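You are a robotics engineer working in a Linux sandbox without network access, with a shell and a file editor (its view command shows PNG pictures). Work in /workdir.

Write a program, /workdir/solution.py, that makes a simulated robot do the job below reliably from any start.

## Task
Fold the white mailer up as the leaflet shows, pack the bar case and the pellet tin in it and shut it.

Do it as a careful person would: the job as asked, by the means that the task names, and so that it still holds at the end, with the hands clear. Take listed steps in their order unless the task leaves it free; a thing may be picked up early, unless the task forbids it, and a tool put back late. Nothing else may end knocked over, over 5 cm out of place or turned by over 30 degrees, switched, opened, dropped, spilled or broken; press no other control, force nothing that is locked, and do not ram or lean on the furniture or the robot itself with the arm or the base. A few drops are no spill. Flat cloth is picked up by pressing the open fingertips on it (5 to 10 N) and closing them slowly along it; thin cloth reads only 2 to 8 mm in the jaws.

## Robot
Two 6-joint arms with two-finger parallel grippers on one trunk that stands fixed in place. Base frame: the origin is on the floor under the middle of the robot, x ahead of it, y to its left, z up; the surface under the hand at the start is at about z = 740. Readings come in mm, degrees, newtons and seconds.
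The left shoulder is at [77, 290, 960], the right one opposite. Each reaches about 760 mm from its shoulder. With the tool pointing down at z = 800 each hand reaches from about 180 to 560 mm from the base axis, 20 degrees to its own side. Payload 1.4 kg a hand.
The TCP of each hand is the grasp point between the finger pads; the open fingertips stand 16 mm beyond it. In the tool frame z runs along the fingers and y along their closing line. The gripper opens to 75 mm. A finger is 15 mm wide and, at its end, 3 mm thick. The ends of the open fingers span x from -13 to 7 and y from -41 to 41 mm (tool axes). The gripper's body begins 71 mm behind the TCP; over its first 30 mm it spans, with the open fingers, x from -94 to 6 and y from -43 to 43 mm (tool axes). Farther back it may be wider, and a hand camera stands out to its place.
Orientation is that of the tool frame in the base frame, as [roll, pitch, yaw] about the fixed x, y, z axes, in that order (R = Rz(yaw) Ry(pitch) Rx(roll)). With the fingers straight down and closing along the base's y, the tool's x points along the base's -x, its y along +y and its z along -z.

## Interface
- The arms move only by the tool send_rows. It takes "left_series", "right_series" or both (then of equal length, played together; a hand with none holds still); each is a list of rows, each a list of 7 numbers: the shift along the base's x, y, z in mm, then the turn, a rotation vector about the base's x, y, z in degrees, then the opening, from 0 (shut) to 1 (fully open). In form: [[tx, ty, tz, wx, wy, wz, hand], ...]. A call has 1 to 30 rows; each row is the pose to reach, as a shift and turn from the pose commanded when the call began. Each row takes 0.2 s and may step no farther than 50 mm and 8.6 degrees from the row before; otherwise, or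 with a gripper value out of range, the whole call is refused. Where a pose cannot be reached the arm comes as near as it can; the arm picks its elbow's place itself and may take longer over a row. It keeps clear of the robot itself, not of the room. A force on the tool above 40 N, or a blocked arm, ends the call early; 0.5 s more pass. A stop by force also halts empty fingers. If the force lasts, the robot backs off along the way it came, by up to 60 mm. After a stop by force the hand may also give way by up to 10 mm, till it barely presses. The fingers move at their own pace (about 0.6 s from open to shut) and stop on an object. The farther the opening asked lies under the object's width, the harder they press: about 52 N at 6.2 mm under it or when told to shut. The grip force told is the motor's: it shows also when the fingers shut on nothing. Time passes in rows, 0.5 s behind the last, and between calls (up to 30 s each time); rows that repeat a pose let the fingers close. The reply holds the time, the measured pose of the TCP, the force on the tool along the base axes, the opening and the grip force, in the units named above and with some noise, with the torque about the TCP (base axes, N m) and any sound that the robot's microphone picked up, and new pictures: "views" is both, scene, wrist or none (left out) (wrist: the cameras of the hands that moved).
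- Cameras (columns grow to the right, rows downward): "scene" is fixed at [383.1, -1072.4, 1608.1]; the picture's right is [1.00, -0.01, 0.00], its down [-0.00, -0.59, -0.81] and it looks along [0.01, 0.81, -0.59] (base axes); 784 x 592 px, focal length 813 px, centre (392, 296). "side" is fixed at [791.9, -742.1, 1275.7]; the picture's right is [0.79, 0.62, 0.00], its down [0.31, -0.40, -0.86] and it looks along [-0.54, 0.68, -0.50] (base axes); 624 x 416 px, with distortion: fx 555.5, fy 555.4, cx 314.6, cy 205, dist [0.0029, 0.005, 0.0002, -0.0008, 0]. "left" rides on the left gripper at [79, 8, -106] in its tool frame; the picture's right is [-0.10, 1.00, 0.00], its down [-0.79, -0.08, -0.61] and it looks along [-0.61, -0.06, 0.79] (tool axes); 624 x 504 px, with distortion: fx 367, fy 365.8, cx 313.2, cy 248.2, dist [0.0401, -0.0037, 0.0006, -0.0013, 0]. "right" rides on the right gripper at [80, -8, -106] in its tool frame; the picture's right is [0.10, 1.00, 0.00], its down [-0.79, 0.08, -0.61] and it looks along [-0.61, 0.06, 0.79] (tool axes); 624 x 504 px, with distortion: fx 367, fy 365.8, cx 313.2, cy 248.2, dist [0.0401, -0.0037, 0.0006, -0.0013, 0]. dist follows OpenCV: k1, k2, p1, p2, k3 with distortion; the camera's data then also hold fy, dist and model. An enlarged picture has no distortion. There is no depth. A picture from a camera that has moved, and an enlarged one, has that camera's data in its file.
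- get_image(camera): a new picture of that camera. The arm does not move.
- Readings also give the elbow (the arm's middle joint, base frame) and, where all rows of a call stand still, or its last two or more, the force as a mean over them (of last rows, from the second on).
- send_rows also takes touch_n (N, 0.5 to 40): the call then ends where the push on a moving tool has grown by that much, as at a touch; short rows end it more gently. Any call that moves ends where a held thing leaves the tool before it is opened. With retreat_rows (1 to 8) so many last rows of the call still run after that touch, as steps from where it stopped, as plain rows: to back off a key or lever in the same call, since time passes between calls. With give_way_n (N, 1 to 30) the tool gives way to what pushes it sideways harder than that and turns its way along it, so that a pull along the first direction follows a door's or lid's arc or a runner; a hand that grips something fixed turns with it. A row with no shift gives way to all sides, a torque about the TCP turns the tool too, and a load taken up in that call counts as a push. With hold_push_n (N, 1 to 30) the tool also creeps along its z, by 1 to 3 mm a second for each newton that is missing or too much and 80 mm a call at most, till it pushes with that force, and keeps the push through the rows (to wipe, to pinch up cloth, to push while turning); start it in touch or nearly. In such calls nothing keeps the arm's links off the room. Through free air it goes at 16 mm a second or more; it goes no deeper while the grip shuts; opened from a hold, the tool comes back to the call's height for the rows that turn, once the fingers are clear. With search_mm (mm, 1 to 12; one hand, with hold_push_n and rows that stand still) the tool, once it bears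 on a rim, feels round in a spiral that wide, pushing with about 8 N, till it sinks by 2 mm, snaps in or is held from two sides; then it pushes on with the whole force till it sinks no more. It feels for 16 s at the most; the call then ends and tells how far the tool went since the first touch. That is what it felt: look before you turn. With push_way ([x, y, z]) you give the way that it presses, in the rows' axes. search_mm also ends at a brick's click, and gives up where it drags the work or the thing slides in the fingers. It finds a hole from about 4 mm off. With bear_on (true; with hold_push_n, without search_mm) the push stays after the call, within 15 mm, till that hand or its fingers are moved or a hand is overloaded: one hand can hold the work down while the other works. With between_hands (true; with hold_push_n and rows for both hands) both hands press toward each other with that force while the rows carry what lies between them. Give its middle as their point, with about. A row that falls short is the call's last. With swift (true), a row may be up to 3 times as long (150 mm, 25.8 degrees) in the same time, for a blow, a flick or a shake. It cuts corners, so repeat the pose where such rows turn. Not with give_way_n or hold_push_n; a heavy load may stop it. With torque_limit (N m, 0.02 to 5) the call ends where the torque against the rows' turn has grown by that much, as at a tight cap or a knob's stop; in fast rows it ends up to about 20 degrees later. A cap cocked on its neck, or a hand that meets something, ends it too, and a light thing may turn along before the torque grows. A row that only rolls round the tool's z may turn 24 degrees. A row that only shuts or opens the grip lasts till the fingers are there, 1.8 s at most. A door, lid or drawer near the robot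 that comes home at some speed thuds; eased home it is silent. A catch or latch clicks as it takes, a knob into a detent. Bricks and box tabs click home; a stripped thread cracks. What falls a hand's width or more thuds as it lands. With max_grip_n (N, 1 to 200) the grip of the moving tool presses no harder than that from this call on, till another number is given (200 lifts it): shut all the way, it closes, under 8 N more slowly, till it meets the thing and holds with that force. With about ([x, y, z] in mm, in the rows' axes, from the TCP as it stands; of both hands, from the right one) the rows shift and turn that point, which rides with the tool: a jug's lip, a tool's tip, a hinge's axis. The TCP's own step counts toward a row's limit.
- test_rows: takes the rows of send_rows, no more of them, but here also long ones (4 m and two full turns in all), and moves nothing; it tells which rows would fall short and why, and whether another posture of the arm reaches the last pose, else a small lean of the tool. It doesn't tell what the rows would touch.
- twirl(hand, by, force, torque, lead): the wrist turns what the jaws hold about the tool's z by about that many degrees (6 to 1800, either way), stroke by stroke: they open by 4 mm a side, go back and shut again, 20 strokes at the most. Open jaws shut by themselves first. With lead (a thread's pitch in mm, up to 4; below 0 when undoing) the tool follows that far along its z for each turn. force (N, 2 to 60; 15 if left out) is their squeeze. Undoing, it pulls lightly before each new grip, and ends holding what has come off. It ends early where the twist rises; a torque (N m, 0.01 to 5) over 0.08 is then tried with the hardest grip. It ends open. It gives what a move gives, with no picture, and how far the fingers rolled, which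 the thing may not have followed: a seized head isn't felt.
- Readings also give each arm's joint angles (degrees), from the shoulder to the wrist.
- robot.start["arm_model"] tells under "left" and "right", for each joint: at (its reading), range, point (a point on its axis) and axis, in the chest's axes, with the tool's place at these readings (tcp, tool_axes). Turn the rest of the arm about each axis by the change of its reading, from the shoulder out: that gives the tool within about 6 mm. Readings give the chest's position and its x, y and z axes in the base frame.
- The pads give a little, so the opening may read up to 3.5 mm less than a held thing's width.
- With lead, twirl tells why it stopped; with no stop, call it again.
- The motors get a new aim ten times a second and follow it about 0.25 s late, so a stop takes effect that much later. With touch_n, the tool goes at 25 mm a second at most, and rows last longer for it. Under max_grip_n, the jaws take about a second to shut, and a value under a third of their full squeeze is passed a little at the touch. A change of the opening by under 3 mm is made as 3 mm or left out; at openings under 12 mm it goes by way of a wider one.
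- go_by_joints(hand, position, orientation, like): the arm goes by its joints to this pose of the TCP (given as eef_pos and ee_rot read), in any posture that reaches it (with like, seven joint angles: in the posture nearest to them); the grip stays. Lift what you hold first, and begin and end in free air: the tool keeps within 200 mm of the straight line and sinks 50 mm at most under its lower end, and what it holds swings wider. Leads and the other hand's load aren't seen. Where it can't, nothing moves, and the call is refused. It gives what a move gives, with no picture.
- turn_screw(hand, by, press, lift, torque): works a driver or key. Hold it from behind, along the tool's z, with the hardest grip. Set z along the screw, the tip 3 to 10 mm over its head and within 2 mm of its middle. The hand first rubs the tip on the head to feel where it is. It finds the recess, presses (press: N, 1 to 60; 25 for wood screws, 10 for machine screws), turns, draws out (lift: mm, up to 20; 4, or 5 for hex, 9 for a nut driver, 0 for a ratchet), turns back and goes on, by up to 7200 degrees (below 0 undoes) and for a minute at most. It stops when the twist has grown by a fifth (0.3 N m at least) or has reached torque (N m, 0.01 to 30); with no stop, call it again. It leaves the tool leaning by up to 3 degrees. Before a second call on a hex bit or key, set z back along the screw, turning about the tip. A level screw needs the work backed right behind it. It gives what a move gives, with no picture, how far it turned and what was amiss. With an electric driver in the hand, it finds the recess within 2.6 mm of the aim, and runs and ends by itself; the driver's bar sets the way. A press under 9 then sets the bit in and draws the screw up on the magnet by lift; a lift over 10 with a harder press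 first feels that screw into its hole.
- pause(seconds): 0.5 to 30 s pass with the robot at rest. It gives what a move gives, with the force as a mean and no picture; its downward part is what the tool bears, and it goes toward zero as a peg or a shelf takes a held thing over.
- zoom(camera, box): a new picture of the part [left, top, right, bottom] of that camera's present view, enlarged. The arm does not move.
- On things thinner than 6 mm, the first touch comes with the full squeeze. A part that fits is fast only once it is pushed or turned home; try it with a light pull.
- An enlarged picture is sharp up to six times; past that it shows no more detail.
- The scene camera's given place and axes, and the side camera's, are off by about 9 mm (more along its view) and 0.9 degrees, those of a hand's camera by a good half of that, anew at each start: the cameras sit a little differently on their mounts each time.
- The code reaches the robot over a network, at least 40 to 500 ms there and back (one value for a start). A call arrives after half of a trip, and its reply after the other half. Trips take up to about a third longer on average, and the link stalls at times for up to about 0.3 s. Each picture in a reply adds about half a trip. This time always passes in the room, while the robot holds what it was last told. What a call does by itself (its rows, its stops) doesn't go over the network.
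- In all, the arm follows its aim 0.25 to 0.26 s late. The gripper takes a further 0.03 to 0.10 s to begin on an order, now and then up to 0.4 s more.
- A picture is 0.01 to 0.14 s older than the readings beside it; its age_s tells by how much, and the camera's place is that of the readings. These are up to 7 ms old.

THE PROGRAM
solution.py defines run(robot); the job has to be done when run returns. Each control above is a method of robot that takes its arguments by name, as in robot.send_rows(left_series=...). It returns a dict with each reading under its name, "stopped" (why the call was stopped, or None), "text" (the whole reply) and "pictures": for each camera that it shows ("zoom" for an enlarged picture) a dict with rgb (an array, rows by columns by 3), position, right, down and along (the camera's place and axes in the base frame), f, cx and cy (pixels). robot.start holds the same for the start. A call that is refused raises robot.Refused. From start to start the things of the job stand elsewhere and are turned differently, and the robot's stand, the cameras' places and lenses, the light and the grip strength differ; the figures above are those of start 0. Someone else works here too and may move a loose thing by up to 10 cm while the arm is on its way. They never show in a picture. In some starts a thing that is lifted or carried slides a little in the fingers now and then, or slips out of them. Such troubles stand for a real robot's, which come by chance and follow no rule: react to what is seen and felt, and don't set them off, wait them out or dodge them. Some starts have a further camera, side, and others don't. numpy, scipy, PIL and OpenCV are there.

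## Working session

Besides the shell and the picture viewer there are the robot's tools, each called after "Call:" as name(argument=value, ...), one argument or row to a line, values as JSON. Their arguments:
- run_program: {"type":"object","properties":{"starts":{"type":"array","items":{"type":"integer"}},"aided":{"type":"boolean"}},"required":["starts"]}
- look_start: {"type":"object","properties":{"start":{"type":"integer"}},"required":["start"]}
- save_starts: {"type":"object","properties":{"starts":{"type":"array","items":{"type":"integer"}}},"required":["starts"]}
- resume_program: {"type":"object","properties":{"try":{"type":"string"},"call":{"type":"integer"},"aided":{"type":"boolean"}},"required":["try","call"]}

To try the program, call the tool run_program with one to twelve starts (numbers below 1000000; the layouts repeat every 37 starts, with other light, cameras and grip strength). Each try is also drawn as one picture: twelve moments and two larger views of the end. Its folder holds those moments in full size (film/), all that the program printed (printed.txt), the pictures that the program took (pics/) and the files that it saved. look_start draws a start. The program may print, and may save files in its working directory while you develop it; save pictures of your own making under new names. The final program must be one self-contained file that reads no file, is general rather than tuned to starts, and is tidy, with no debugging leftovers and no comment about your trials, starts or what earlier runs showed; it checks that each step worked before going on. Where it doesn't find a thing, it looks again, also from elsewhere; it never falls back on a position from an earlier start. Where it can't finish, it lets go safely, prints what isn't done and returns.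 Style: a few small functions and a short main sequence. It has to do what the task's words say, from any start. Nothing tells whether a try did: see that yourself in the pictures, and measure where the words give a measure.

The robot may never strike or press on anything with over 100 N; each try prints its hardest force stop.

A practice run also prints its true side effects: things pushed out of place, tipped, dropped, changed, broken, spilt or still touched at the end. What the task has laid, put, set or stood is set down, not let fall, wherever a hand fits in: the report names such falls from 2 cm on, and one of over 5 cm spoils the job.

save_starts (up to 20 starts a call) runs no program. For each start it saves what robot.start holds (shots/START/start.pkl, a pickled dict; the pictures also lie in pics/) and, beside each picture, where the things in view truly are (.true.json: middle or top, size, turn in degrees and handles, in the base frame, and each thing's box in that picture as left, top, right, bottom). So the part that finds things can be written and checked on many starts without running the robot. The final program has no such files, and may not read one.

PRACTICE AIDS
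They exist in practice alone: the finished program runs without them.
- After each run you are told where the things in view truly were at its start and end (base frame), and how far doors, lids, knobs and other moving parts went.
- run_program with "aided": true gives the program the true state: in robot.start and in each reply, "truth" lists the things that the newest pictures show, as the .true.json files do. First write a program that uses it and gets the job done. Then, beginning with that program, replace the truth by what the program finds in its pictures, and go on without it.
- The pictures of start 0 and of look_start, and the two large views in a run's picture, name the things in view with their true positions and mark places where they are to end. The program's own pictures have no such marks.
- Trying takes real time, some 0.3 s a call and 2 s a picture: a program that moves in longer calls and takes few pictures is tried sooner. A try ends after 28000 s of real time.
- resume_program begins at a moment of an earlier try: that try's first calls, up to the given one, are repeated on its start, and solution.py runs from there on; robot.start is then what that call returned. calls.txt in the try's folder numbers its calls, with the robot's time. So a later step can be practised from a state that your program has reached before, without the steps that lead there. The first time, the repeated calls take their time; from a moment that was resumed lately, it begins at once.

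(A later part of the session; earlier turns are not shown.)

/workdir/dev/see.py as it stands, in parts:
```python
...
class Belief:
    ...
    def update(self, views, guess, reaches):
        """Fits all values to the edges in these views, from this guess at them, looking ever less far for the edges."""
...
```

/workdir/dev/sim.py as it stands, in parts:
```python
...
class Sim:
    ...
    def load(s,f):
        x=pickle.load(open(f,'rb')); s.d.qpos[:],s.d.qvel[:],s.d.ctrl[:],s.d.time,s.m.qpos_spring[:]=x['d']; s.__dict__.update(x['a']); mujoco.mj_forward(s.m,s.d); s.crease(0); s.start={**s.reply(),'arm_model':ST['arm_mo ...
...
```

```bash
cd /workdir/runs; for s in 25 14 5 20 27 35 11 8 32 30; do echo "#### $s"; awk '/^== .*do\(rig,8\)/{f=1} f{print; if(/^seen/){n++}; if(n>=1)exit}' 031_start$s/status.txt | cut -c1-200 | grep -v '^astray' | head -12; done
```

```text
#### 25
== 132 do(rig,8)
under: at358,7,-90 FW87 ROW2 RWT2 RIW2 BW68 | L -49,-64,28 e -9,-8,-4 F 1,1,-16 w2 | R 209,-12,3 e 6,3,-2 F -2,-1,2
righted: tilt2 FW89 ROW8 RWT1 RIW1 BW92 RLW4 lid-13 | R 100,63,106 e -0,-1,-3 F -1,-2,0
under: tilt0 FW87 ROW9 BW86 RLW2 | R 203,-14,11 e 1,1,0 F -1,-1,1
up: ROW76 RWT7 RIW6 BW85 | R 104,-13,109 e -1,2,2 F -0,-1,0
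over: RFE92 ROW90 RWT81 RIW36 RBE105 BW87 | R 62,-7,56 e 2,-2,8 F -1,3,-11
over: RFE90 FW90 RWT77 RBE116 BW90 | L -49,-62,28 e -9,-7,-4 F 1,1,-13 w2 | R 59,-7,58 e -2,-2,9 F 1,2,-12
over: RFE108 FW86 ROW85 RWT73 RBE89 BW86 | L -48,-65,29 e -8,-7,-4 F -0,-2,-11 w2 | R 63,-8,61 e 2,-3,13 F -1,3,-14
trouble: RFE89 FW85 ROW78 RIW24 | R 71,-7,71 e -2,-2,-4 F 0,-1,-0 w72
seen: box 351,16,268 FW85 BW86 lid-16 RFE88 RBE90 ROW48 RWT31 RIW40 LFE91 LBE89 |
#### 14
== 147 do(rig,8)
under: at343,23,-87 FW87 ROW3 BW67 RWT3 RIW2 | L -53,-60,28 e -13,-4,-4 F 3,2,-19 w2 | R 209,-12,1 e 6,3,-4 F -3,-1,1
righted: tilt3 FW90 ROW9 BW92 RWT1 RIW1 lid-12 RLW5 | R 101,62,109 e 1,-2,-0 F -1,-2,-0
under: tilt0 FW87 ROW10 BW86 lid-14 RLW2 | R 204,-19,7 e 1,-4,-4 F -0,0,0
up: ROW76 RWT7 RIW6 RBE88 | R 102,-18,104 e -2,-3,-2 F -1,-0,-0
over: RFE90 ROW90 BW87 RWT85 RIW34 RBE102 | R 59,-9,55 e -2,-4,7 F -1,2,-8
over: FW90 RFE88 ROW76 BW86 RWT81 RIW29 RBE91 | L -53,-58,29 e -13,-3,-4 F 1,1,-14 w2 | R 71,-11,62 e 10,-6,14 F -3,5,-18
over: FW86 RFE107 ROW82 RWT80 RIW27 RBE88 | L -52,-61,28 e -12,-3,-4 F -1,-1,-12 w2 | R 64,-10,62 e 3,-5,14 F -1,4,-14
trouble: FW85 RFE89 ROW77 RWT76 RIW21 | R 70,-8,71 e -3,-3,-4 F 0,0,-1 w72
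seen: box 349,22,269 FW84 BW86 lid-16 RFE90 RBE88 ROW48 RWT46 RIW48 LFE89 LBE86 | at339,30,-89 FW84 ROW48 RWT47 RIW14 RLW1
#### 5
== 126 do(rig,8)
under: at354,10,-90 FW87 ROW2 RWT2 RIW2 BW66 LOW0 | L -48,-66,27 e -8,-9,-6 F 4,1,-15 w2 | R 208,-13,3 e 5,2,-2 F -2,-1,0
righted: tilt2 FW88 RLW4 ROW8 RWT1 RIW1 BW92 lid-6 | R 101,59,109 e 1,-2,-2 F 0,1,1
under: tilt0 FW87 RLW2 ROW9 BW86 lid-8 | R 203,-16,9 e 1,-1,-1 F -1,-2,2
up: RBE87 ROW76 RWT7 RIW6 BW85 | R 103,-14,108 e -2,1,1 F -1,-1,0
over: RFE92 RBE116 ROW90 RWT89 RIW15 BW89 | R 58,-10,60 e -3,-5,12 F -1,2,-13
over: RFE89 FW89 RBE91 ROW80 RWT84 RIW26 BW86 | L -49,-63,26 e -9,-9,-6 F 1,1,-12 w2 | R 68,-11,62 e 8,-6,14 F -1,4,-15 w73
over: RFE106 FW86 RBE89 ROW85 RWT81 RIW25 | R 63,-11,62 e 2,-6,14 F -2,4,-16 w73
trouble: RFE88 FW85 ROW79 RWT80 RIW16 | L -48,-65,27 e -8,-8,-5 F -0,1,-12 w2 | R 70,-10,71 e -3,-5,-4 F -0,0,-1 w70
seen: box 349,21,269 FW83 BW87 lid-12 RFE89 RBE85 ROW44 RWT36 RIW46 LFE89 LBE89 | at350,19,-92 FW83 RBE85 ROW47 RWT49 RIW10
#### 20
== 140 do(rig,8)
under: at340,9,-89 RIW2 RWT2 ROW2 FW87 BW67 | L -49,-63,29 e -9,-7,-3 F 2,2,-16 w2 | R 209,-14,1 e 5,1,-4 F -3,-1,1
righted: at340,10,-89 tilt2 RIW1 RWT1 ROW8 RLW3 FW88 BW92 lid-12 | R 102,62,109 e 2,-2,-0 F -1,-3,0
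under: at340,9,-89 tilt0 RLW2 FW87 BW86 | R 204,-16,9 e 1,-1,-1 F -1,-2,1
up: RIW7 RWT8 ROW77 BW85 | R 102,-14,109 e -3,1,2 F -1,-0,-1
over: RIW15 RWT89 ROW90 RFE92 RBE116 BW89 | R 57,-8,60 e -3,-3,11 F -2,4,-13
over: RWT90 RFE90 RBE122 FW90 BW91 | L -49,-62,29 e -9,-7,-3 F 2,1,-13 w2
over: RIW18 RWT86 ROW86 RFE107 RBE89 FW86 BW86 | L -48,-64,29 e -8,-7,-4 F 1,-2,-12 w3 | R 62,-9,62 e 2,-4,14 F -0,3,-15
trouble: RIW9 RWT81 ROW80 RFE88 FW85 | R 68,-8,72 e -5,-3,-3 F -1,-0,-1 w72
seen: box 348,17,269 FW83 BW86 lid-14 RFE88 RBE87 ROW48 RWT42 RIW51 LFE89 LBE88 | | L -133,36,253 e -1,-0,-2 F -0,1,-0
#### 27
== 134 do(rig,8)
under: at353,18,-87 FW87 ROW2 RWT2 RIW2 BW68 | L -48,-63,30 e -8,-7,-2 F 4,1,-19 w2 | R 208,-14,2 e 5,1,-3 F -3,-0,-1
righted: tilt2 FW89 ROW8 RWT1 RIW1 BW92 RLW4 lid-14 | R 100,62,108 e 0,-3,-2 F -0,-1,1
under: at354,18,-87 tilt0 FW87 BW86 RLW2 | R 203,-16,10 e 0,-1,-0 F -1,-1,1
up: ROW76 RWT7 RIW6 | R 103,-15,108 e -2,0,2 F -1,-2,0
over: RFE94 ROW91 RWT89 RIW16 RBE113 BW89 | R 59,-10,61 e -2,-5,12 F 0,2,-12
over: RFE89 FW89 ROW81 RWT74 RIW44 RBE89 BW86 | L -49,-61,30 e -9,-6,-3 F 2,0,-12 w2 | R 67,-10,61 e 7,-5,13 F -3,3,-17
over: RFE107 FW86 ROW84 RWT70 RIW42 | L -48,-63,30 e -8,-5,-2 F -0,-1,-12 w2 | R 62,-10,62 e 2,-5,14 F -2,4,-14
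trouble: RFE88 FW85 ROW75 RWT72 RIW30 | R 71,-9,72 e -2,-4,-3 F -0,1,-2 w69
seen: box 349,15,270 FW85 BW86 lid-17 RFE90 RBE89 ROW46 RWT33 RIW42 LFE90 LBE87 | at352,24,-88 ROW48 RWT49 RIW22
#### 35
== 127 do(rig,8)
under: at358,20,-87 ROW2 RWT2 RIW2 FW87 BW67 LOW0 | L -51,-65,27 e -11,-8,-5 F 3,1,-15 w2 | R 208,-13,3 e 5,2,-2 F -6,-1,-1
righted: at358,21,-87 tilt2 ROW7 RWT1 RIW1 FW89 BW92 RLW4 lid-12 | R 100,63,109 e -0,-1,-1 F -2,-2,0
under: tilt0 ROW8 FW87 BW86 RLW2 | R 204,-16,10 e 2,-1,-0 F -1,-0,1
up: at358,21,-88 ROW76 RWT7 RIW6 BW85 | R 103,-14,108 e -2,1,2 F -1,-1,-0
over: RFE92 ROW90 RWT86 RIW27 RBE105 BW87 | R 62,-8,59 e 1,-3,11 F -2,3,-11
over: RWT85 RIW26 FW90 RBE109 BW88 | L -52,-63,27 e -12,-8,-6 F 2,1,-13 w2
over: RFE106 ROW88 RWT81 RIW28 FW86 RBE89 BW86 | L -51,-65,27 e -11,-7,-5 F 0,-2,-11 w2 | R 63,-7,61 e 2,-2,13 F -2,5,-14
trouble: RFE88 ROW81 RWT75 RIW16 FW85 | R 71,-7,73 e -2,-2,-2 F 0,1,-0 w69
seen: box 352,20,270 FW83 BW86 lid-15 RFE90 RBE88 ROW49 RWT40 RIW52 LFE90 LBE89 | | L -131,35,254 e -1,-1,-1 F -1,1,-0
#### 11
== 133 do(rig,8)
under: at357,8,-88 FW87 BW68 ROW2 RWT2 RIW2 | L -49,-64,29 e -9,-7,-4 F 1,0,-16 w3 | R 208,-13,1 e 5,2,-4 F -1,-2,0
righted: FW88 BW92 lid-9 ROW8 RWT1 RLW4 RIW1 | R 99,59,108 e -1,-4,-2 F -0,-2,0
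under: FW87 BW86 ROW9 RLW2 | R 203,-17,9 e 1,-2,-2 F -1,-1,-0
up: RFE88 ROW76 RWT8 RIW7 | R 103,-14,109 e -2,1,3 F -1,-1,-1
over: RFE90 BW88 ROW90 RWT90 RIW15 RBE108 | R 60,-10,59 e -1,-5,11 F -1,2,-12
over: FW90 BW86 ROW80 RWT91 RBE90 | L -49,-61,29 e -9,-7,-4 F 3,-0,-14 w2 | R 69,-9,62 e 9,-4,13 F -5,4,-17
over: FW86 RFE103 ROW87 RWT88 RIW14 | L -48,-63,29 e -8,-6,-3 F 1,-1,-12 w3 | R 63,-9,61 e 3,-4,13 F -1,4,-13
trouble: FW85 RFE88 ROW82 RWT77 RIW5 RBE88 | R 70,-8,73 e -3,-3,-2 F 0,0,0 w71
seen: box 348,17,269 FW83 BW86 lid-13 RFE88 RBE90 ROW48 RWT23 RIW34 LFE89 LBE89 |
#### 8
== 147 do(rig,8)
under: at389,1,-88 RIW2 RWT2 ROW2 FW87 BW66 | L -49,-61,32 e -9,-5,-0 F 2,0,-16 w3 | R 211,-7,4 e 8,8,-1 F -2,-1,0
righted: tilt2 RIW1 RWT1 ROW9 RLW5 FW88 BW92 lid-7 | R 101,61,104 e 1,-1,-6 F -1,-2,1
under: tilt0 ROW11 RLW2 FW87 BW86 lid-9 | R 200,-17,8 e -2,-2,-2 F -2,-1,1
up: RIW6 RWT7 ROW77 RBE87 BW85 | R 101,-17,106 e -4,-2,-0 F -0,-2,0
over: RIW47 RWT97 ROW89 RBE90 BW86 | R 61,-8,43 e 1,-3,-6 F 1,1,-3
pinched: at390,-3,-89 RIW108 RWT72 ROW90 RLW1 FW86 RFE90 | L -46,-60,32 e -6,-4,-0 F 1,-0,-13 w3 | R 85,-5,21 e -9,-0,-3 F 0,0,-3 w8
  ~ heard: click, click
dragged: RIW99 RWT82 BW87 | R 88,-11,12 e -5,-6,-11 F 1,-0,-22 w9
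opened: RIW98 FW87 BW88 | R 89,-6,12 e -4,-1,-3 F 0,-1,-0 w45
seen: box 403,-2,271 FW88 BW89 lid-12 RFE89 RBE83 ROW86 RWT68 RIW84 LFE90 LBE85 | at389,-4,-89 FW88
#### 32
== 160 do(rig,8)
under: at363,-12,-92 BW66 FW86 ROW3 RWT3 RIW2 | L -44,-64,28 e -4,-8,-4 F 1,1,-15 w2 | R 207,-15,3 e 4,-0,-2 F -4,-1,-0
righted: BW92 FW88 lid-3 ROW8 RLW4 RWT1 RIW1 | R 101,55,110 e 1,-3,-2 F -1,-1,1
under: BW85 FW86 lid-5 ROW9 RLW2 | R 203,-18,7 e 0,-3,-3 F -0,-1,-1
up: BW84 ROW79 RFE88 RWT7 RIW6 | R 102,-17,106 e -3,-2,-0 F -0,0,-0
over: BW86 ROW89 RBE89 RWT98 RIW46 | R 65,-11,44 e 4,-6,-4 F 0,-0,-3
pinched: at363,-14,-93 ROW90 RFE90 RWT71 RIW110 | R 89,-7,21 e -4,-2,-2 F 2,0,-4 w9
  ~ heard: click, click
dragged: RWT80 RIW100 | R 90,-11,17 e -3,-6,-7 F 1,1,-23 w9
opened: BW88 FW87 RIW99 | R 94,-11,10 e 1,-6,-6 F -0,0,-0 w45
seen: box 355,-1,-91 FW88 BW89 lid-8 RFE85 RBE89 ROW87 RWT79 RIW86 LFE89 LBE89 | FW88
#### 30
== 163 do(rig,8)
under: at371,-1,-91 RIW2 RWT2 ROW3 FW86 BW68 | L -45,-64,28 e -5,-8,-4 F 1,1,-14 w2 | R 209,-16,2 e 6,-1,-3 F -4,-1,-1
righted: at371,0,-91 tilt3 RIW1 RWT1 ROW9 FW89 RLW4 BW92 lid-8 | R 102,59,107 e 2,-3,-3 F 0,-2,1
under: tilt0 ROW10 FW86 RLW2 BW86 lid-10 | R 204,-17,9 e 1,-2,-2 F -0,-1,1
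up: RIW6 RWT7 ROW79 RBE88 BW85 | R 104,-16,105 e -1,-1,-1 F -1,-0,0
over: RIW44 RWT98 ROW88 BW86 | R 67,-12,43 e 6,-7,-6 F 1,-0,-4
pinched: at372,-3,-91 RIW109 RWT71 ROW90 RBE90 RFE90 | L -44,-64,28 e -4,-8,-4 F 1,1,-13 w2 | R 91,-8,21 e -3,-3,-3 F 1,-0,-4 w9
  ~ heard: click, click
dragged: RIW100 RWT81 | R 94,-13,14 e 1,-8,-9 F 0,1,-23 w9
opened: RIW99 FW87 BW88 | R 95,-10,11 e 1,-5,-5 F -1,1,-0 w45
seen: box 371,-1,269 FW88 BW88 lid-13 RFE90 RBE84 ROW87 RWT72 RIW85 LFE90 LBE89 | FW88 RLW1 lid-12
```

```bash
cd /workdir/runs; for s in 25 14 3 0; do echo "#### $s"; awk '/^== .*do\(rig,7\)/{f=1} f{print; if(/^seen/){n++}; if(n>=1)exit}' 030_start$s/status.txt | cut -c1-200 | grep -v '^astray' | head -9; done; diff ../dev_bak3/steps.py ../dev/steps.py | head -90 | cut -c1-190
```

```text
#### 25
== 130 do(rig,7)
under: at357,9,-90 ROW2 RWT2 RIW2 FW86 | L -48,-64,29 e -8,-8,-4 F 1,1,-15 w2 | R 210,-12,2 e 7,3,-3 F -3,-1,0
righted: tilt2 ROW8 RWT1 RIW1 FW88 BW92 RLW4 lid-14 | R 100,65,107 e 0,-0,-2 F -1,-2,1
under: tilt0 ROW9 FW86 BW85 RLW2 | R 204,-14,10 e 1,1,-1 F -0,-0,1
up: ROW76 RWT8 RIW7 | R 104,-15,108 e -1,-0,2 F -1,-2,0
over: ROW89 RWT97 RIW34 RFE89 RBE90 BW86 | R 63,-7,50 e 2,-2,2 F -0,0,-3
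pinched: at358,6,-90 ROW90 RWT69 RIW111 RLW1 | L -46,-64,28 e -6,-7,-4 F 1,1,-13 w2 | R 86,-4,25 e -8,1,1 F 1,-0,-4 w8
  ~ heard: click, click
dragged: RWT81 RIW100 | R 88,-9,16 e -5,-4,-7 F 2,-0,-20 w9
#### 14
== 135 do(rig,7)
under: at341,20,-86 FW86 ROW4 RWT3 RIW3 BW72 | L -50,-64,29 e -10,-7,-4 F 2,2,-18 w2 | R 207,-14,1 e 4,1,-4 F -3,-1,0
righted: at340,20,-86 tilt4 FW89 ROW9 RWT1 LOW1 RIW1 BW92 lid-13 RLW4 | R 99,64,107 e -1,-2,-2 F -2,-2,-0
under: at341,20,-87 tilt0 FW86 ROW10 BW86 lid-15 RLW2 | R 205,-18,9 e 3,-3,-1 F -0,-0,1
up: ROW76 RWT7 RIW6 BW83 RBE87 | R 103,-16,105 e -1,-1,-2 F -1,0,0
over: ROW88 RWT91 RIW50 BW84 RBE89 | R 62,-8,45 e 1,-3,-3 F 1,0,-2
pinched: at341,16,-87 RFE90 ROW90 RWT68 RIW112 RLW1 | L -46,-64,28 e -6,-7,-4 F 1,0,-14 w2 | R 87,-8,22 e -6,-3,-1 F 2,0,-3 w9
  ~ heard: click, click
dragged: RWT80 RIW100 | R 90,-13,9 e -4,-8,-14 F 3,-0,-18 w10
#### 3
== 125 do(rig,7)
under: at344,17,-87 FW86 ROW4 RWT3 RIW2 | L -47,-63,31 e -7,-7,-2 F 3,1,-18 w2 | R 208,-13,5 e 5,2,-0 F -2,1,0
righted: tilt3 FW89 lid-14 LOW1 BW92 RLW4 ROW8 RWT1 RIW1 | R 99,63,110 e -1,-3,1 F -0,-1,0
under: tilt0 FW86 lid-16 BW86 RLW2 ROW9 | R 204,-15,10 e 2,0,-1 F -2,-1,1
up: BW84 ROW79 RWT7 RBE88 RIW6 | R 100,-13,110 e -5,2,4 F -0,-1,-1
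over: BW86 RFE92 ROW89 RWT95 RBE92 RIW38 | R 63,-7,50 e 2,-2,2 F 0,-0,-3
pinched: at345,14,-88 LOW0 RLW1 RFE90 ROW90 RWT69 RBE90 RIW111 | L -44,-62,31 e -4,-5,-2 F 2,1,-17 w2 | R 88,-5,24 e -5,-0,0 F 1,0,-3 w8
  ~ heard: click, click
dragged: RWT81 RIW99 | R 90,-10,16 e -3,-5,-7 F 1,-0,-19 w9
#### 0
== 132 do(rig,7)
under: at358,1,-89 FW86 ROW2 RWT2 RIW2 | L -47,-62,30 e -7,-5,-2 F 2,1,-16 w2 | R 209,-12,2 e 6,3,-3 F -4,-1,-1
righted: FW88 ROW7 RWT1 BW92 lid-10 RIW1 RLW4 | R 100,61,107 e -0,-3,-2 F -0,-2,0
under: FW86 ROW8 BW86 lid-12 RLW2 | R 205,-15,11 e 2,0,-0 F -2,-0,1
up: RFE88 ROW77 RWT7 BW85 RIW6 RBE87 | R 102,-16,109 e -3,-1,3 F -2,1,-1
over: ROW89 RWT98 BW86 RIW42 RBE91 | R 62,-8,45 e 2,-3,-3 F 0,1,-3
pinched: at358,-3,-90 RFE90 ROW90 RWT69 RIW111 | L -43,-60,31 e -3,-3,-2 F 1,1,-16 w2 | R 89,-7,22 e -5,-2,-2 F 1,1,-3 w8
  ~ heard: click, click
dragged: RWT81 RIW100 | R 91,-11,12 e -3,-6,-12 F 2,-1,-17 w9
53c53
< def sweep_over(rig, arm, crease, radius, most):
---
> def sweep_over(rig, arm, crease, radius, most, pauses):
64c64,65
<     rig.robot.pause(seconds=25)
---
>     for _ in range(pauses):
>         rig.robot.pause(seconds=28)
98c99
<     sweep_over(rig, worker, front, 49, 14)
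---
>     sweep_over(rig, worker, front, 49, 14, 1)
115c116
<     sweep_over(rig, worker, back, 52, 15)
---
>     sweep_over(rig, worker, back, 52, 15, 2)
144c145
<     carry_box(rig, rig.left if rig.box.y[1] > 0 else rig.right, vec(360, 0, -90))
---
>     carry_box(rig, rig.left if rig.box.y[1] > 0 else rig.right, vec(rig.station, 0, -90))
148c149
<     return abs(rig.box.centre[:2] - (360, 0)).max() < 22 and rig.box.y[0] > cos(7)
---
>     return abs(rig.box.centre[:2] - (rig.station + 5, 0)).max() < 20 and rig.box.y[0] > cos(7)
160c161
< def ear_path(box, arm, wall):
---
> def ear_path(box, arm, wall, last):
163c164
<     for angle, radius, force in (first - 28, 72, 0), (first - 38, 39, 0), (first, 39, 1), *((a, 39, 2) for a in range(20, 140, 26)), (150, 39, 3):
---
>     for angle, radius, force in (first - 28, 72, 0), (first - 38, 39, 0), (first, 39, 1), *((a, 39, 2) for a in range(20, 140, 26)), (150, 39, last):
173c174
<     out, paths = outward(box, worker), [ear_path(box, worker, wall + ' wall') for wall in ('front', 'back') if box.folds[f'{worker.name} {wall} ear'] < 72]
---
>     out, paths = outward(box, worker), [ear_path(box, worker, wall + ' wall', last) for wall, last in (('front', 3.3), ('back', 4.5)) if box.folds[f'{worker.name} {wall} ear'] < 72]
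209c210
<     hold = hold_front(rig.box, holder, 85)
---
>     hold = hold_front(rig.box, holder, 86)
221c222,223
<     lift = lambda *angles: [foot.push(a, 105, side_hand(foot, 35 + a / 4, a / 5), 1.4, 0, -foot.outer_finger) for a in angles]
---
>     radius = 105 if rig.box.folds[worker.name + ' outer wall'] < 25 else 80
>     lift = lambda *angles: [foot.push(a, radius, side_hand(foot, 35 + a / 4, a / 5), 1.4, 0, -foot.outer_finger) for a in angles]
257c259
<     for angle in 85, 80, 75:
---
>     for angle in 86, 88.5, 83.5:
302a305,315
> def regrip(rig, arm, item, camera, place):
>     """Takes up the item where it lies in the box."""
>     camera = turn(UP, place[2]) @ camera
>     aim = Aim(rig.box.at(*place[:2], 7), tool(camera, camera, 15), item.width + 14)
>     rig.swing((arm, raised(aim, 110)))
>     rig.move(arm, raised(aim, 30), aim._replace(force=-UP), step=15)
>     if not grip_item(rig, arm, item):
>         raise Failed('the fingers missed it')
>     rig.move(arm, raised(arm.aim, 24), step=8)
> 
> 
304c317,319
<     """Brings the item from where it is parked to above this place in the box; gives the aim that sets it down there."""
---
>     """Brings the item to above this place in the box; gives the aim that sets it down there."""
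>     box, inside = rig.box, match_packed(rig.views, item, rig.box)
>     rig.packed.discard(item.name)
306,307c321,325
<     pick_up(rig, arm, item, rig.parked[item.name])
<     grasp, box = arm.aim, rig.box
---
>     if inside is None:
>         pick_up(rig, arm, item, rig.parked[item.name])
>     else:
>         regrip(rig, arm, item, camera, inside)
>     grasp = arm.aim
309,313c327,332
<     aim = Aim(box.at(x, y, grasp.point[2] - TABLE + 3), axes, 0)
<     beside = shifted(aim, 200 * outward(box, arm))
<     rig.move(arm, raised(grasp, 13), step=7)
<     rig.swing((arm, raised(beside, 12)))
<     rig.move(arm, raised(beside, 78), raised(aim, 78))
---
>     aim = Aim(box.at(x, y, 7), axes, 0)
>     if inside is None:
>         beside = shifted(aim, 200 * outward(box, arm))
>         rig.move(arm, raised(grasp, 13), step=7)
>         rig.swing((arm, raised(beside, 12)))
>         rig.move(arm, raised(beside, 78), raised(aim, 78))
```

```bash
cd /workdir/dev; cat lg.py; cat > roll.py <<'E'
import pickle,sys,numpy as np
def tr(r): return {x['name'].replace('white mailer ',''):x for x in r.get('truth') or []}
for t in sys.argv[1:]:
    log=pickle.load(open(f'../runs/{t}/log.pkl','rb'))[0]; T={}; rows=[]
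    for n,k,r,i in log:
        T.update(tr(r)); g=lambda x:T.get(x,{}).get('now',np.nan)
        rows.append((i,[g(x) for x in('front wall','back wall','right front ear','right back ear','right outer wall','right wall top','right inner wall')],r.get('right_ft_force')))
    j=next((j for j,r in enumerate(rows) if r[1][4]>70),None)
    if j is None: continue
    print(t,' | '.join(f"{i}: "+' '.join(f'{x:.1f}' if m<4 else f'{x:.0f}' for m,x in enumerate(v)) for i,v,f in rows[j:j+4:1] if i!=rows[j+2][0]))
E
echo "FW BW RFE RBE ROW RWT RIW"; python3 roll.py 030_start{25,14,3,0,32} 031_start{8,32,30,25,14,5,20,27,35,11}; grep -h -m3 -E '^(back free|front free)' ../runs/03[01]_start{25,14}/status.txt | cut -c1-100
```

```text
"""lg.py try from to : readings of a try"""
import pickle,sys,numpy as np
L=pickle.load(open(f'/workdir/runs/{sys.argv[1]}/log.pkl','rb'))[0]
for n,k,r,c in L:
    if int(sys.argv[2])<=c<=int(sys.argv[3]) and n=='send_rows':
        print(c,*[f"{h[0]} {np.round(r[h+'_eef_pos'])} w{r[h+'_gripper_width']} g{r[h+'_grip_force']} F{np.round(r[h+'_ft_force'])}" for h in('left','right') if h+'_series' in k],{a:b for a,b in k.items() if 'series' not in a} or '')
FW BW RFE RBE ROW RWT RIW
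030_start25 144: 85.7 85.0 87.3 87.2 76 8 7 | 145: 85.7 84.9 89.9 89.9 90 54 12 | 147: 85.7 86.1 89.3 89.9 89 97 34
030_start14 149: 85.6 82.7 87.9 86.7 76 7 6 | 150: 85.5 82.6 89.7 89.7 90 59 12 | 152: 85.6 83.7 89.2 89.2 88 91 50
030_start3 139: 85.7 84.3 88.0 87.6 79 7 6 | 140: 85.7 84.3 89.3 89.2 88 65 12 | 142: 85.7 85.9 92.1 91.6 89 95 38
030_start0 146: 85.7 84.7 87.6 87.4 77 7 6 | 147: 85.7 84.7 89.1 89.1 87 67 12 | 149: 85.7 86.1 89.4 90.8 89 98 42
030_start32 161: 87.2 82.2 87.8 86.7 77 8 7 | 162: 87.2 82.1 89.8 89.8 90 50 12 | 164: 87.2 83.7 90.2 104.0 90 76 36
031_start8 162: 86.7 84.9 88.0 87.4 77 7 6 | 163: 86.7 84.8 88.8 88.7 85 80 11 | 165: 86.7 85.7 89.3 89.8 89 97 47
031_start32 174: 86.3 84.5 87.9 87.5 79 7 6 | 175: 86.3 84.4 89.1 89.0 87 69 12 | 177: 86.3 86.0 89.3 89.3 89 98 46
031_start30 177: 86.5 84.7 88.0 87.6 79 7 6 | 178: 86.5 84.6 88.7 88.5 84 76 12 | 180: 86.5 86.3 89.3 89.3 88 98 44
031_start25 146: 86.8 85.3 87.8 88.7 76 7 6 | 147: 86.8 85.3 89.5 89.5 90 57 12 | 149: 86.8 87.2 92.1 104.6 90 81 36
031_start14 161: 87.3 85.8 88.1 87.5 76 7 6 | 162: 87.3 85.7 89.8 89.8 90 58 12 | 164: 87.2 87.3 90.2 102.2 90 85 34
031_start5 140: 87.0 85.4 87.7 87.3 76 7 6 | 141: 86.9 85.4 88.7 88.6 84 71 12 | 143: 86.9 89.4 92.5 115.5 90 89 15
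031_start20 154: 86.9 85.3 87.8 87.4 77 8 7 | 155: 86.9 85.3 88.8 88.6 85 68 12 | 157: 86.9 89.4 91.9 115.9 90 89 15
031_start27 148: 86.6 85.6 88.2 87.4 76 7 6 | 149: 86.6 85.6 88.9 88.8 86 70 12 | 151: 86.6 89.0 93.5 112.8 91 89 16
031_start35 141: 86.9 85.4 88.3 87.3 76 7 6 | 142: 86.9 85.3 89.8 89.8 90 56 12 | 144: 86.8 87.2 91.9 104.6 90 86 27
031_start11 147: 86.8 85.7 87.6 88.2 76 8 7 | 148: 86.8 85.6 90.0 90.0 90 50 12 | 150: 86.7 88.0 90.5 108.0 90 90 15
front free: RFE-16 LFE-16 FW88 | L -4,80,94 e -1,-2,1 F -1,-0,0 | R 36,-139,134 e -2,2,2 F 1,-0,-0
back free: LBE-14 RBE-14 FW80 BW84 lid-21 | R 1,-18,111 e 1,1,-2 F 1,-0,0
front free: at385,-38,-2 RFE-16 FW88 LFE-16 | L -4,82,93 e -1,-0,0 F -0,1,0 | R 36,-139,132 e -2,2,-
back free: RBE-14 BW84 LBE-14 lid-21 | R 0,-19,112 e 0,0,-1 F -1,-1,1
front free: RFE-26 FW91 LFE-26 | L -1,83,94 e 1,1,1 F -3,1,1 | R 40,-141,133 e 3,0,1 F 1,-1,-1
back free: LBE-14 BW84 lid-21 RBE-14 | R 0,-19,113 e 0,-0,0 F -1,1,0
front free: FW89 LFE-17 RFE-17 | L -2,83,94 e 0,1,1 F -1,1,-0 | R 38,-141,132 e 1,0,-0 F -1,1,1
back free: LBE-16 BW85 lid-21 RBE-16 | R 1,-19,114 e 1,0,1 F -1,-1,1
```

```bash
cd /workdir/dev; sed -n 1,140p sim.py | cut -c1-260
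```

```text
"""local replica (development only)"""
import numpy as np, mujoco, pickle, cv2, os
from scipy.spatial.transform import Rotation as Rot
from scipy.spatial import ConvexHull
from kin import Kin, IDX
A=lambda *a: np.array(a,float)
ST=pickle.load(open('/workdir/shots/24/start.pkl','rb'))
Q0=A(0,0,90,0,90,0)
def S(v,k=1e-3): return ' '.join(f'{x*k:.6g}' for x in np.ravel(v))
def mir(p,s): return [(s*x,y) for x,y in p]
def fl(p,s): return [(x,s*y) for x,y in p]
EAR=[(95,57.5),(141,57.5),(145,61.5),(145,97.5),(120,111.5),(95,113)]
WING=[(87,118.5),(97,120.5),(110,127.5),(122,138.5),(139,162.5),(139,195.5),(87,213.5)]
TUCK=[(82.5,219.5),(82.5,250),(80.6,259.6),(75.2,267.7),(67,273.1),(57.5,275)]
R_=lambda x0,x1,y0,y1:[(x0,y0),(x1,y0),(x1,y1),(x0,y1)]
PAN={'base':(None,None,None,[R_(-98.2,98.2,-54,54)],0),
 'front wall':('base',(0,-54),(-1,0),[[(-95,-54),(-95,-115),(-11,-115),(-7.8,-107.2),(-7.8,-54)],[(95,-54),(95,-115),(11,-115),(7.8,-107.2),(7.8,-54)],[(-7.8,-54),(-7.8,-107.2),(0,-104),(0,-54)],[(7.8,-54),(7.8,-107.2),(0,-104),(0,-54)]],190),'back wall':('bas
 'lid':('back wall',(0,115),(1,0),[R_(-87,87,115,219.5)],174),'tuck flap':('lid',(0,219.5),(1,0),[TUCK+mir(TUCK,-1)[::-1]],165)}
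for n,s in(('right',1),('left',-1)):
    ax=(0,-s)
    PAN[n+' front ear']=('front wall',(95*s,-85),ax,[mir(fl(EAR,-1),s)],56); PAN[n+' back ear']=('back wall',(95*s,85),ax,[mir(EAR,s)],56)
    PAN[n+' outer wall']=('base',(98.2*s,0),ax,[mir(R_(98.2,159.3,-55.5,55.5),s)],108)
    PAN[n+' wall top']=(n+' outer wall',(159.3*s,0),ax,[mir(R_(159.3,166.1,-52,52),s)],104)
    PAN[n+' inner wall']=(n+' wall top',(166.1*s,0),ax,[mir([(166.1,-51.5),(225,-48.7),(225,48.7),(166.1,51.5)],s)],103)
    PAN[n+' lid wing']=('lid',(86.8*s,166),ax,[mir(WING,s)],95)
WALLS=('front wall','back wall')
HINGES=[k for k in PAN if k!='base']
def build(box,case,tin,mu,muf,edge):
    meshes=[]
    def mesh(v):
        meshes.append(f'<mesh name="m{len(meshes)}" vertex="{S(v)}"/>'); return f'm{len(meshes)-1}'
    def panel(n):
        par,piv,ax,polys,L=PAN[n]; s=f'<body name="{n}" gravcomp=".95">' if par else f'<body name="{n}" gravcomp=".95" pos="{S([box[0],box[1],741.5])}" euler="0 0 {box[2]}"><freejoint/>'
        if par: s+=f'<joint name="{n}" pos="{S([*piv,0])}" axis="{ax[0]} {ax[1]} 0" range="-120 {143 if n in WALLS else 168 if 'wing' in n else 155}" armature="5e-5" damping="{L*6e-5}" frictionloss="{L*0.8e-4}"/>'
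        for i,p in enumerate(polys): s+=f'<geom class="card" name="{n}{i or ""}" type="mesh" mesh="{mesh([(x,y,z) for x,y in p for z in(-1.5,1.5)])}"/>'
        return s+''.join(panel(k) for k in PAN if PAN[k][0]==n)+'</body>'
    arms='';act='';eq=''
    for h in('left','right'):
        k=Kin(ST['arm_model'][h]); p,R,J,pts,axs=k.fk(Q0,True); T=lambda *v:p+R@A(*v); y=pts[0][1]
        G=lambda t,a,b,r,n,c='.2 .2 .2 1':f'<geom class="arm" name="{h} {n}" type="{t}" fromto="{S(a)} {S(b)}" size="{r/1000}" rgba="{c}"/>'
        B=lambda n,x,y_,z:f'<geom class="arm" name="{h} {n}" type="mesh" mesh="{mesh([T(a,b,c) for a in x for b in y_ for c in z])}"/>'
        geoms=['',G('capsule',pts[1],pts[2],35,'upper','.8 .8 .8 1'),G('capsule',pts[2]+A(50,0,60),pts[3],30,'fore','.8 .8 .8 1'),
          G('cylinder',A(399,y,1320),A(399,y,1378),30,'j5')+G('cylinder',A(325,y-35,1284),A(325,y+35,1284),32,'j4'),G('cylinder',A(372,y,1284),A(425,y,1284),29,'j6'),
          G('cylinder',T(-44,0,-135),T(-44,0,-90),29,'body')+B('rail',(-88,6),(-43,43),(-90,-74))+B('stick',(-20,80),(-4,4),(-122,-114))+B('camera',(76,102),(-20,20),(-128,-102))]
        mass=[(0.2,pts[1]),(1.4,(pts[1]+pts[2])/2),(1.0,(pts[2]+pts[3])/2),(.45,A(385,y,1330)),(.4,A(400,y,1284)),(.6,T(-40,0,-95))]
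        s=''
        for i in range(6):
            s+=f'<body name="{h}{i}" gravcomp="1"><inertial pos="{S(mass[i][1])}" mass="{mass[i][0]}" diaginertia="{S([mass[i][0]*(6e-3 if i in(1,2) else 6e-4)]*3,1)}"/><joint name="{h}{i}" pos="{S(pts[i])}" axis="{S(axs[i],1)}" armature="{.03 if i<3 else .004
            act+=f'<position name="{h}{i}" joint="{h}{i}" kp="{[80,80,80,12,10,10][i]}"/>'
        s+=f'<site name="{h}" pos="{S(p)}" xyaxes="{S(R[:,0],1)} {S(R[:,1],1)}"/>'
        for f in(1,-1):
            def sl(z,x0,i,o): return [T(x,f*yy,z) for x in(x0,7) for yy in(i,o)]
            parts=[sl(16,-4,0,3)+sl(-10,-28,0,6.5),sl(-10,-28,0,6.5)+sl(-48,-63,1.7,17),sl(-48,-63,1.7,17)+sl(-62,-94,2.5,21)+sl(-74,-94,2.5,21)]
            s+=f'<body name="{h}f{f}" gravcomp="1"><inertial pos="{S(T(-20,f*10,-40))}" mass=".07" diaginertia="1e-4 1e-4 1e-4"/><joint name="{h}f{f}" type="slide" axis="{S(R[:,1]*f,1)}" armature="1" damping="100" range="-0.002 0.0376"/>'+''.join(f'<geom class
        eq+=f'<joint joint1="{h}f1" joint2="{h}f-1" solref="0.004 1" solimp=".99 .999 .001"/>'
        act+=f'<position name="{h}g" joint="{h}f1" kp="16000" forcerange="-60 60"/>'
        arms+=s+'</body>'*6
    xml=f'''<mujoco><option timestep="0.002" integrator="implicitfast" cone="elliptic" impratio="50"/>
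<default><geom solref="0.006 1" solimp="0.97 0.99 0.001" friction="1 0.005 0.0001"/>
<default class="card"><geom density="3000" priority="1" friction="{mu} 0.001 0.0001" rgba=".95 .95 .95 1" contype="1" conaffinity="7" solimp="0.97 0.99 0.001"/></default>
<default class="arm"><geom contype="2" conaffinity="0" rgba=".25 .25 .25 1"/></default>
<default class="finger"><geom contype="2" conaffinity="0" priority="2" friction="{muf} 0.002 0.0001" rgba=".35 .35 .4 1" solimp="0.99 0.998 0.001"/></default></default>
<asset>{''.join(meshes)}</asset><worldbody>
<geom name="table" type="box" pos="{S([edge+350,0,720])}" size=".35 .8 .02" rgba=".8 .6 .35 1" contype="1" conaffinity="0" friction=".5"/>
<geom name="table2" type="box" pos="{S([edge+350,0,720])}" size=".35 .8 .02" rgba=".8 .6 .35 1" contype="0" conaffinity="2" priority="3" friction="1" solimp="0.99 0.998 0.001" solref="0.004 1"/>
<geom name="platform" type="box" pos="0 0 .86" size=".135 .45 .035" rgba=".1 .1 .1 1" contype="0" conaffinity="0"/>
{panel_xml}{arms}
<body name="bar case" pos="{S([*case[:2],748.5])}" euler="0 0 {case[2]}"><freejoint/><geom name="bar case" type="box" size=".063 .0215 .0085" mass=".1" rgba=".1 .3 .7 1" contype="1" conaffinity="7" friction=".5"/></body>
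<body name="pellet tin" pos="{S([*tin[:2],748.5])}"><freejoint/><geom name="pellet tin" type="cylinder" size=".026 .0085" mass=".05" rgba=".6 .6 .65 1" contype="1" conaffinity="7" friction=".5"/></body>
</worldbody><contact>{''.join(f'<exclude body1="{n} outer wall" body2="{n} inner wall"/>' +f'<exclude body1="base" body2="{n} front ear"/><exclude body1="base" body2="{n} back ear"/>' for n in('left','right'))}</contact><equality>{eq}</equality><actuator>{act}
    return xml
class Refused(Exception): pass
class Sim:
    Refused=Refused; free=()
    def __init__(s,box=(345,-67,-90),case=(400,430,0),tin=(400,-430),mu=.5,muf=.55,edge=150,err=0,seed=0,my=1.25e-3):
        s.m=m=mujoco.MjModel.from_xml_string(build(box,case,tin,mu,muf,edge)); s.d=d=mujoco.MjData(m); rs=np.random.RandomState(seed)
        s.H=('left','right'); s.kin={h:Kin(ST['arm_model'][h]) for h in s.H}
        s.qa={h:[m.joint(f'{h}{i}').qposadr[0] for i in range(6)] for h in s.H}; s.ua={h:[m.actuator(f'{h}{i}').id for i in range(6)] for h in s.H}
        s.off={h:rs.randn(6)*err*A(1,1,1,2.2,2.2,2.2) for h in s.H}; s.mount={h:rs.randn(6)*err*A(3.5,3.5,3.5,.4,.4,.4) for h in s.H}; s.rs=rs; s.shots=[]
        s.hj=[m.joint(n).id for n in HINGES]; s.hq=m.jnt_qposadr[s.hj]; s.My=A(*[PAN[n][4] for n in HINGES])*my; s.tmax=np.zeros(len(HINGES)); s.creep=np.zeros(len(HINGES))
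        s.cmd={}; s.q={}; s.w={}; s.latched={}; s.frames=[]; s.every=None; s.notes=set(); s.fmax=0; s.watch=True
        for h in s.H:
            s.q[h]=np.array(ST[h+'_joint angles'])[IDX]; d.qpos[s.qa[h]]=d.ctrl[s.ua[h]]=np.radians(s.q[h]-Q0); s.w[h]=75.
            for f in(1,-1): d.joint(f'{h}f{f}').qpos=.0375
            d.actuator(h+'g').ctrl=.0375; s.cmd[h]=s.kin[h].fk(s.q[h]-s.off[h])
        s.crease(0); mujoco.mj_forward(m,d); s.faces=None; s.start={**s.reply(),'arm_model':ST['arm_model']}; s.start['pictures']={'scene':s.picture('scene')}
    def picture(s,c):
        N=lambda M:Rot.from_matrix(np.array(M).T).as_matrix()
        if c=='scene': p=tp=A(383,-1072,1608); R=tR=N([[1,-.01,0],[0,-.59,-.81],[.01,.81,-.59]]); f,size=813,(784,592); tp=p+A(8,10,-6)
        else:
            g=1 if c=='left' else -1; mp=A(79.5,8*g,-106); mR=N([[-.1*g,1,0],[-.79,-.08*g,-.61],[-.61,-.06*g,.79]]); f,size=367,(624,504)
            q=np.degrees(s.d.qpos[s.qa[c]])+Q0; a,B=s.kin[c].fk(q-s.off[c]); p,R=a+B@mp,B@mR; a,B=s.kin[c].fk(q); tp,tR=a+B@(mp+mR@s.mount[c][:3]),B@mR@Rot.from_rotvec(np.radians(s.mount[c][3:])).as_matrix()
        im=s.draw(tp,tp+tR[:,2],f,size,-tR[:,1],hide=(c+' camera',c+' stick'),real=True)[...,::-1]; s.shots=s.shots[-7:]+[im]
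        return dict(rgb=np.clip(im+s.rs.randn(*im.shape)*2,0,255).astype(np.uint8),position=list(p),right=list(R[:,0]),down=list(R[:,1]),along=list(R[:,2]),f=f,cx=size[0]/2,cy=size[1]/2)
    def set_hinges(s,**k):
        for n,a in k.items():
            i=HINGES.index(n.replace('_',' ')); s.d.qpos[s.hq[i]]=s.m.qpos_spring[s.hq[i]]=np.radians(a); s.tmax[i]=abs(a)/.55+8
        s.crease(0); mujoco.mj_forward(s.m,s.d)
    def crease(s,dt):
        m,d=s.m,s.d; th=np.degrees(d.qpos[s.hq]); s.tmax=np.maximum(s.tmax,abs(th)); rg=np.interp(s.tmax,(12,18,35,70,180),(12,13.5,24,37,84)); tp=np.degrees(m.qpos_spring[s.hq])
        rev=np.maximum(12,.9*rg); e=th-tp; load=e>.5*rg
        dc=np.where(load,(.12*rg-s.creep)*dt/15,0); s.creep=np.where(load,s.creep+dc,s.creep*np.exp(-dt/2)); tp=tp+dc
        tp=np.clip(tp,th-rg,th+rev); m.qpos_spring[s.hq]=np.radians(tp); m.jnt_stiffness[s.hj]=s.My*np.interp(s.tmax,(14,35),(1.25,.9))/np.radians(rg)
        b=d.body('base'); Rb=b.xmat.reshape(3,3); d.qfrc_applied[:]=0
        for n,sg in(('right',1),('left',-1)):
            w=d.body(n+' inner wall'); P=w.xpos+w.xmat.reshape(3,3)@A(sg*.225,0,0); loc=Rb.T@(P-b.xpos)*1000; gap=A(sg*91.4,0,2.2)-loc
            if abs(gap[0])<2 and abs(gap[2])<4.5: s.latched.setdefault(n,d.time)
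            if n in s.latched:
                for part in('outer wall','wall top','inner wall'):
                    i=HINGES.index(n+' '+part); m.qpos_spring[s.hq[i]]=np.radians(89.7); m.jnt_stiffness[s.hj[i]]=min(6,.3+3*(d.time-s.latched[n]))
    def run(s,T,path=None):
        m,d=s.m,s.d; t0=d.time
        while d.time<t0+T-1e-6:
            for h in s.H:
                if path and h in path:
                    Q=path[h]; u=np.clip((d.time-t0-.17)/.2,0,len(Q)-1); i=min(int(u),len(Q)-2); v=Q[i]+(u-i)*(Q[i+1]-Q[i])
                    d.ctrl[s.ua[h]]=np.radians(v[:6]-Q0); s.w[h]=v[6]
                a=d.actuator(h+'g'); a.ctrl=a.ctrl+np.clip((s.w[h] if s.w[h]>.5 else -3)/2000-a.ctrl,-.0625*.006,.0625*.006)
            n=3
            for _ in range(3//n): mujoco.mj_step(m,d,n); s.crease(.002*n)
            k=int(d.time/.1)
            if k!=getattr(s,'k',0):
                s.k=k
                if s.watch and k%2==0: s.check()
                if s.every and k%int(s.every*10)==0: s.snap()
    def check(s):
        m,d=s.m,s.d
        if not hasattr(s,'pairs'):
            g=lambda h:[i for i in range(m.ngeom) if m.geom(i).name.startswith(h+' ') and m.geom_contype[i]==2]
            s.G={h:g(h) for h in s.H}; s.plat=m.geom('platform').id; s.pairs=True; s.near={}
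        def dist(a,b,key):
            if np.linalg.norm(d.geom_xpos[a]-d.geom_xpos[b])-m.geom_rbound[a]-m.geom_rbound[b]>.03: return
            x=mujoco.mj_geomDistance(m,d,a,b,.04,None)*1000
            if 0!=x<22 and x<s.near.get(key,(99,))[0]: s.near[key]=(round(x),round(d.time,1),m.geom(a).name,m.geom(b).name)
        for a in s.G['left']:
            for b in s.G['right']: dist(a,b,'hands')
        for h in s.H:
            for a in s.G[h][2:]: dist(a,s.plat,h+' platform')
        for c in d.contact:
            a,b=sorted((m.geom(c.geom1).name,m.geom(c.geom2).name),key=lambda n:m.geom(n).contype[0]!=2)
```

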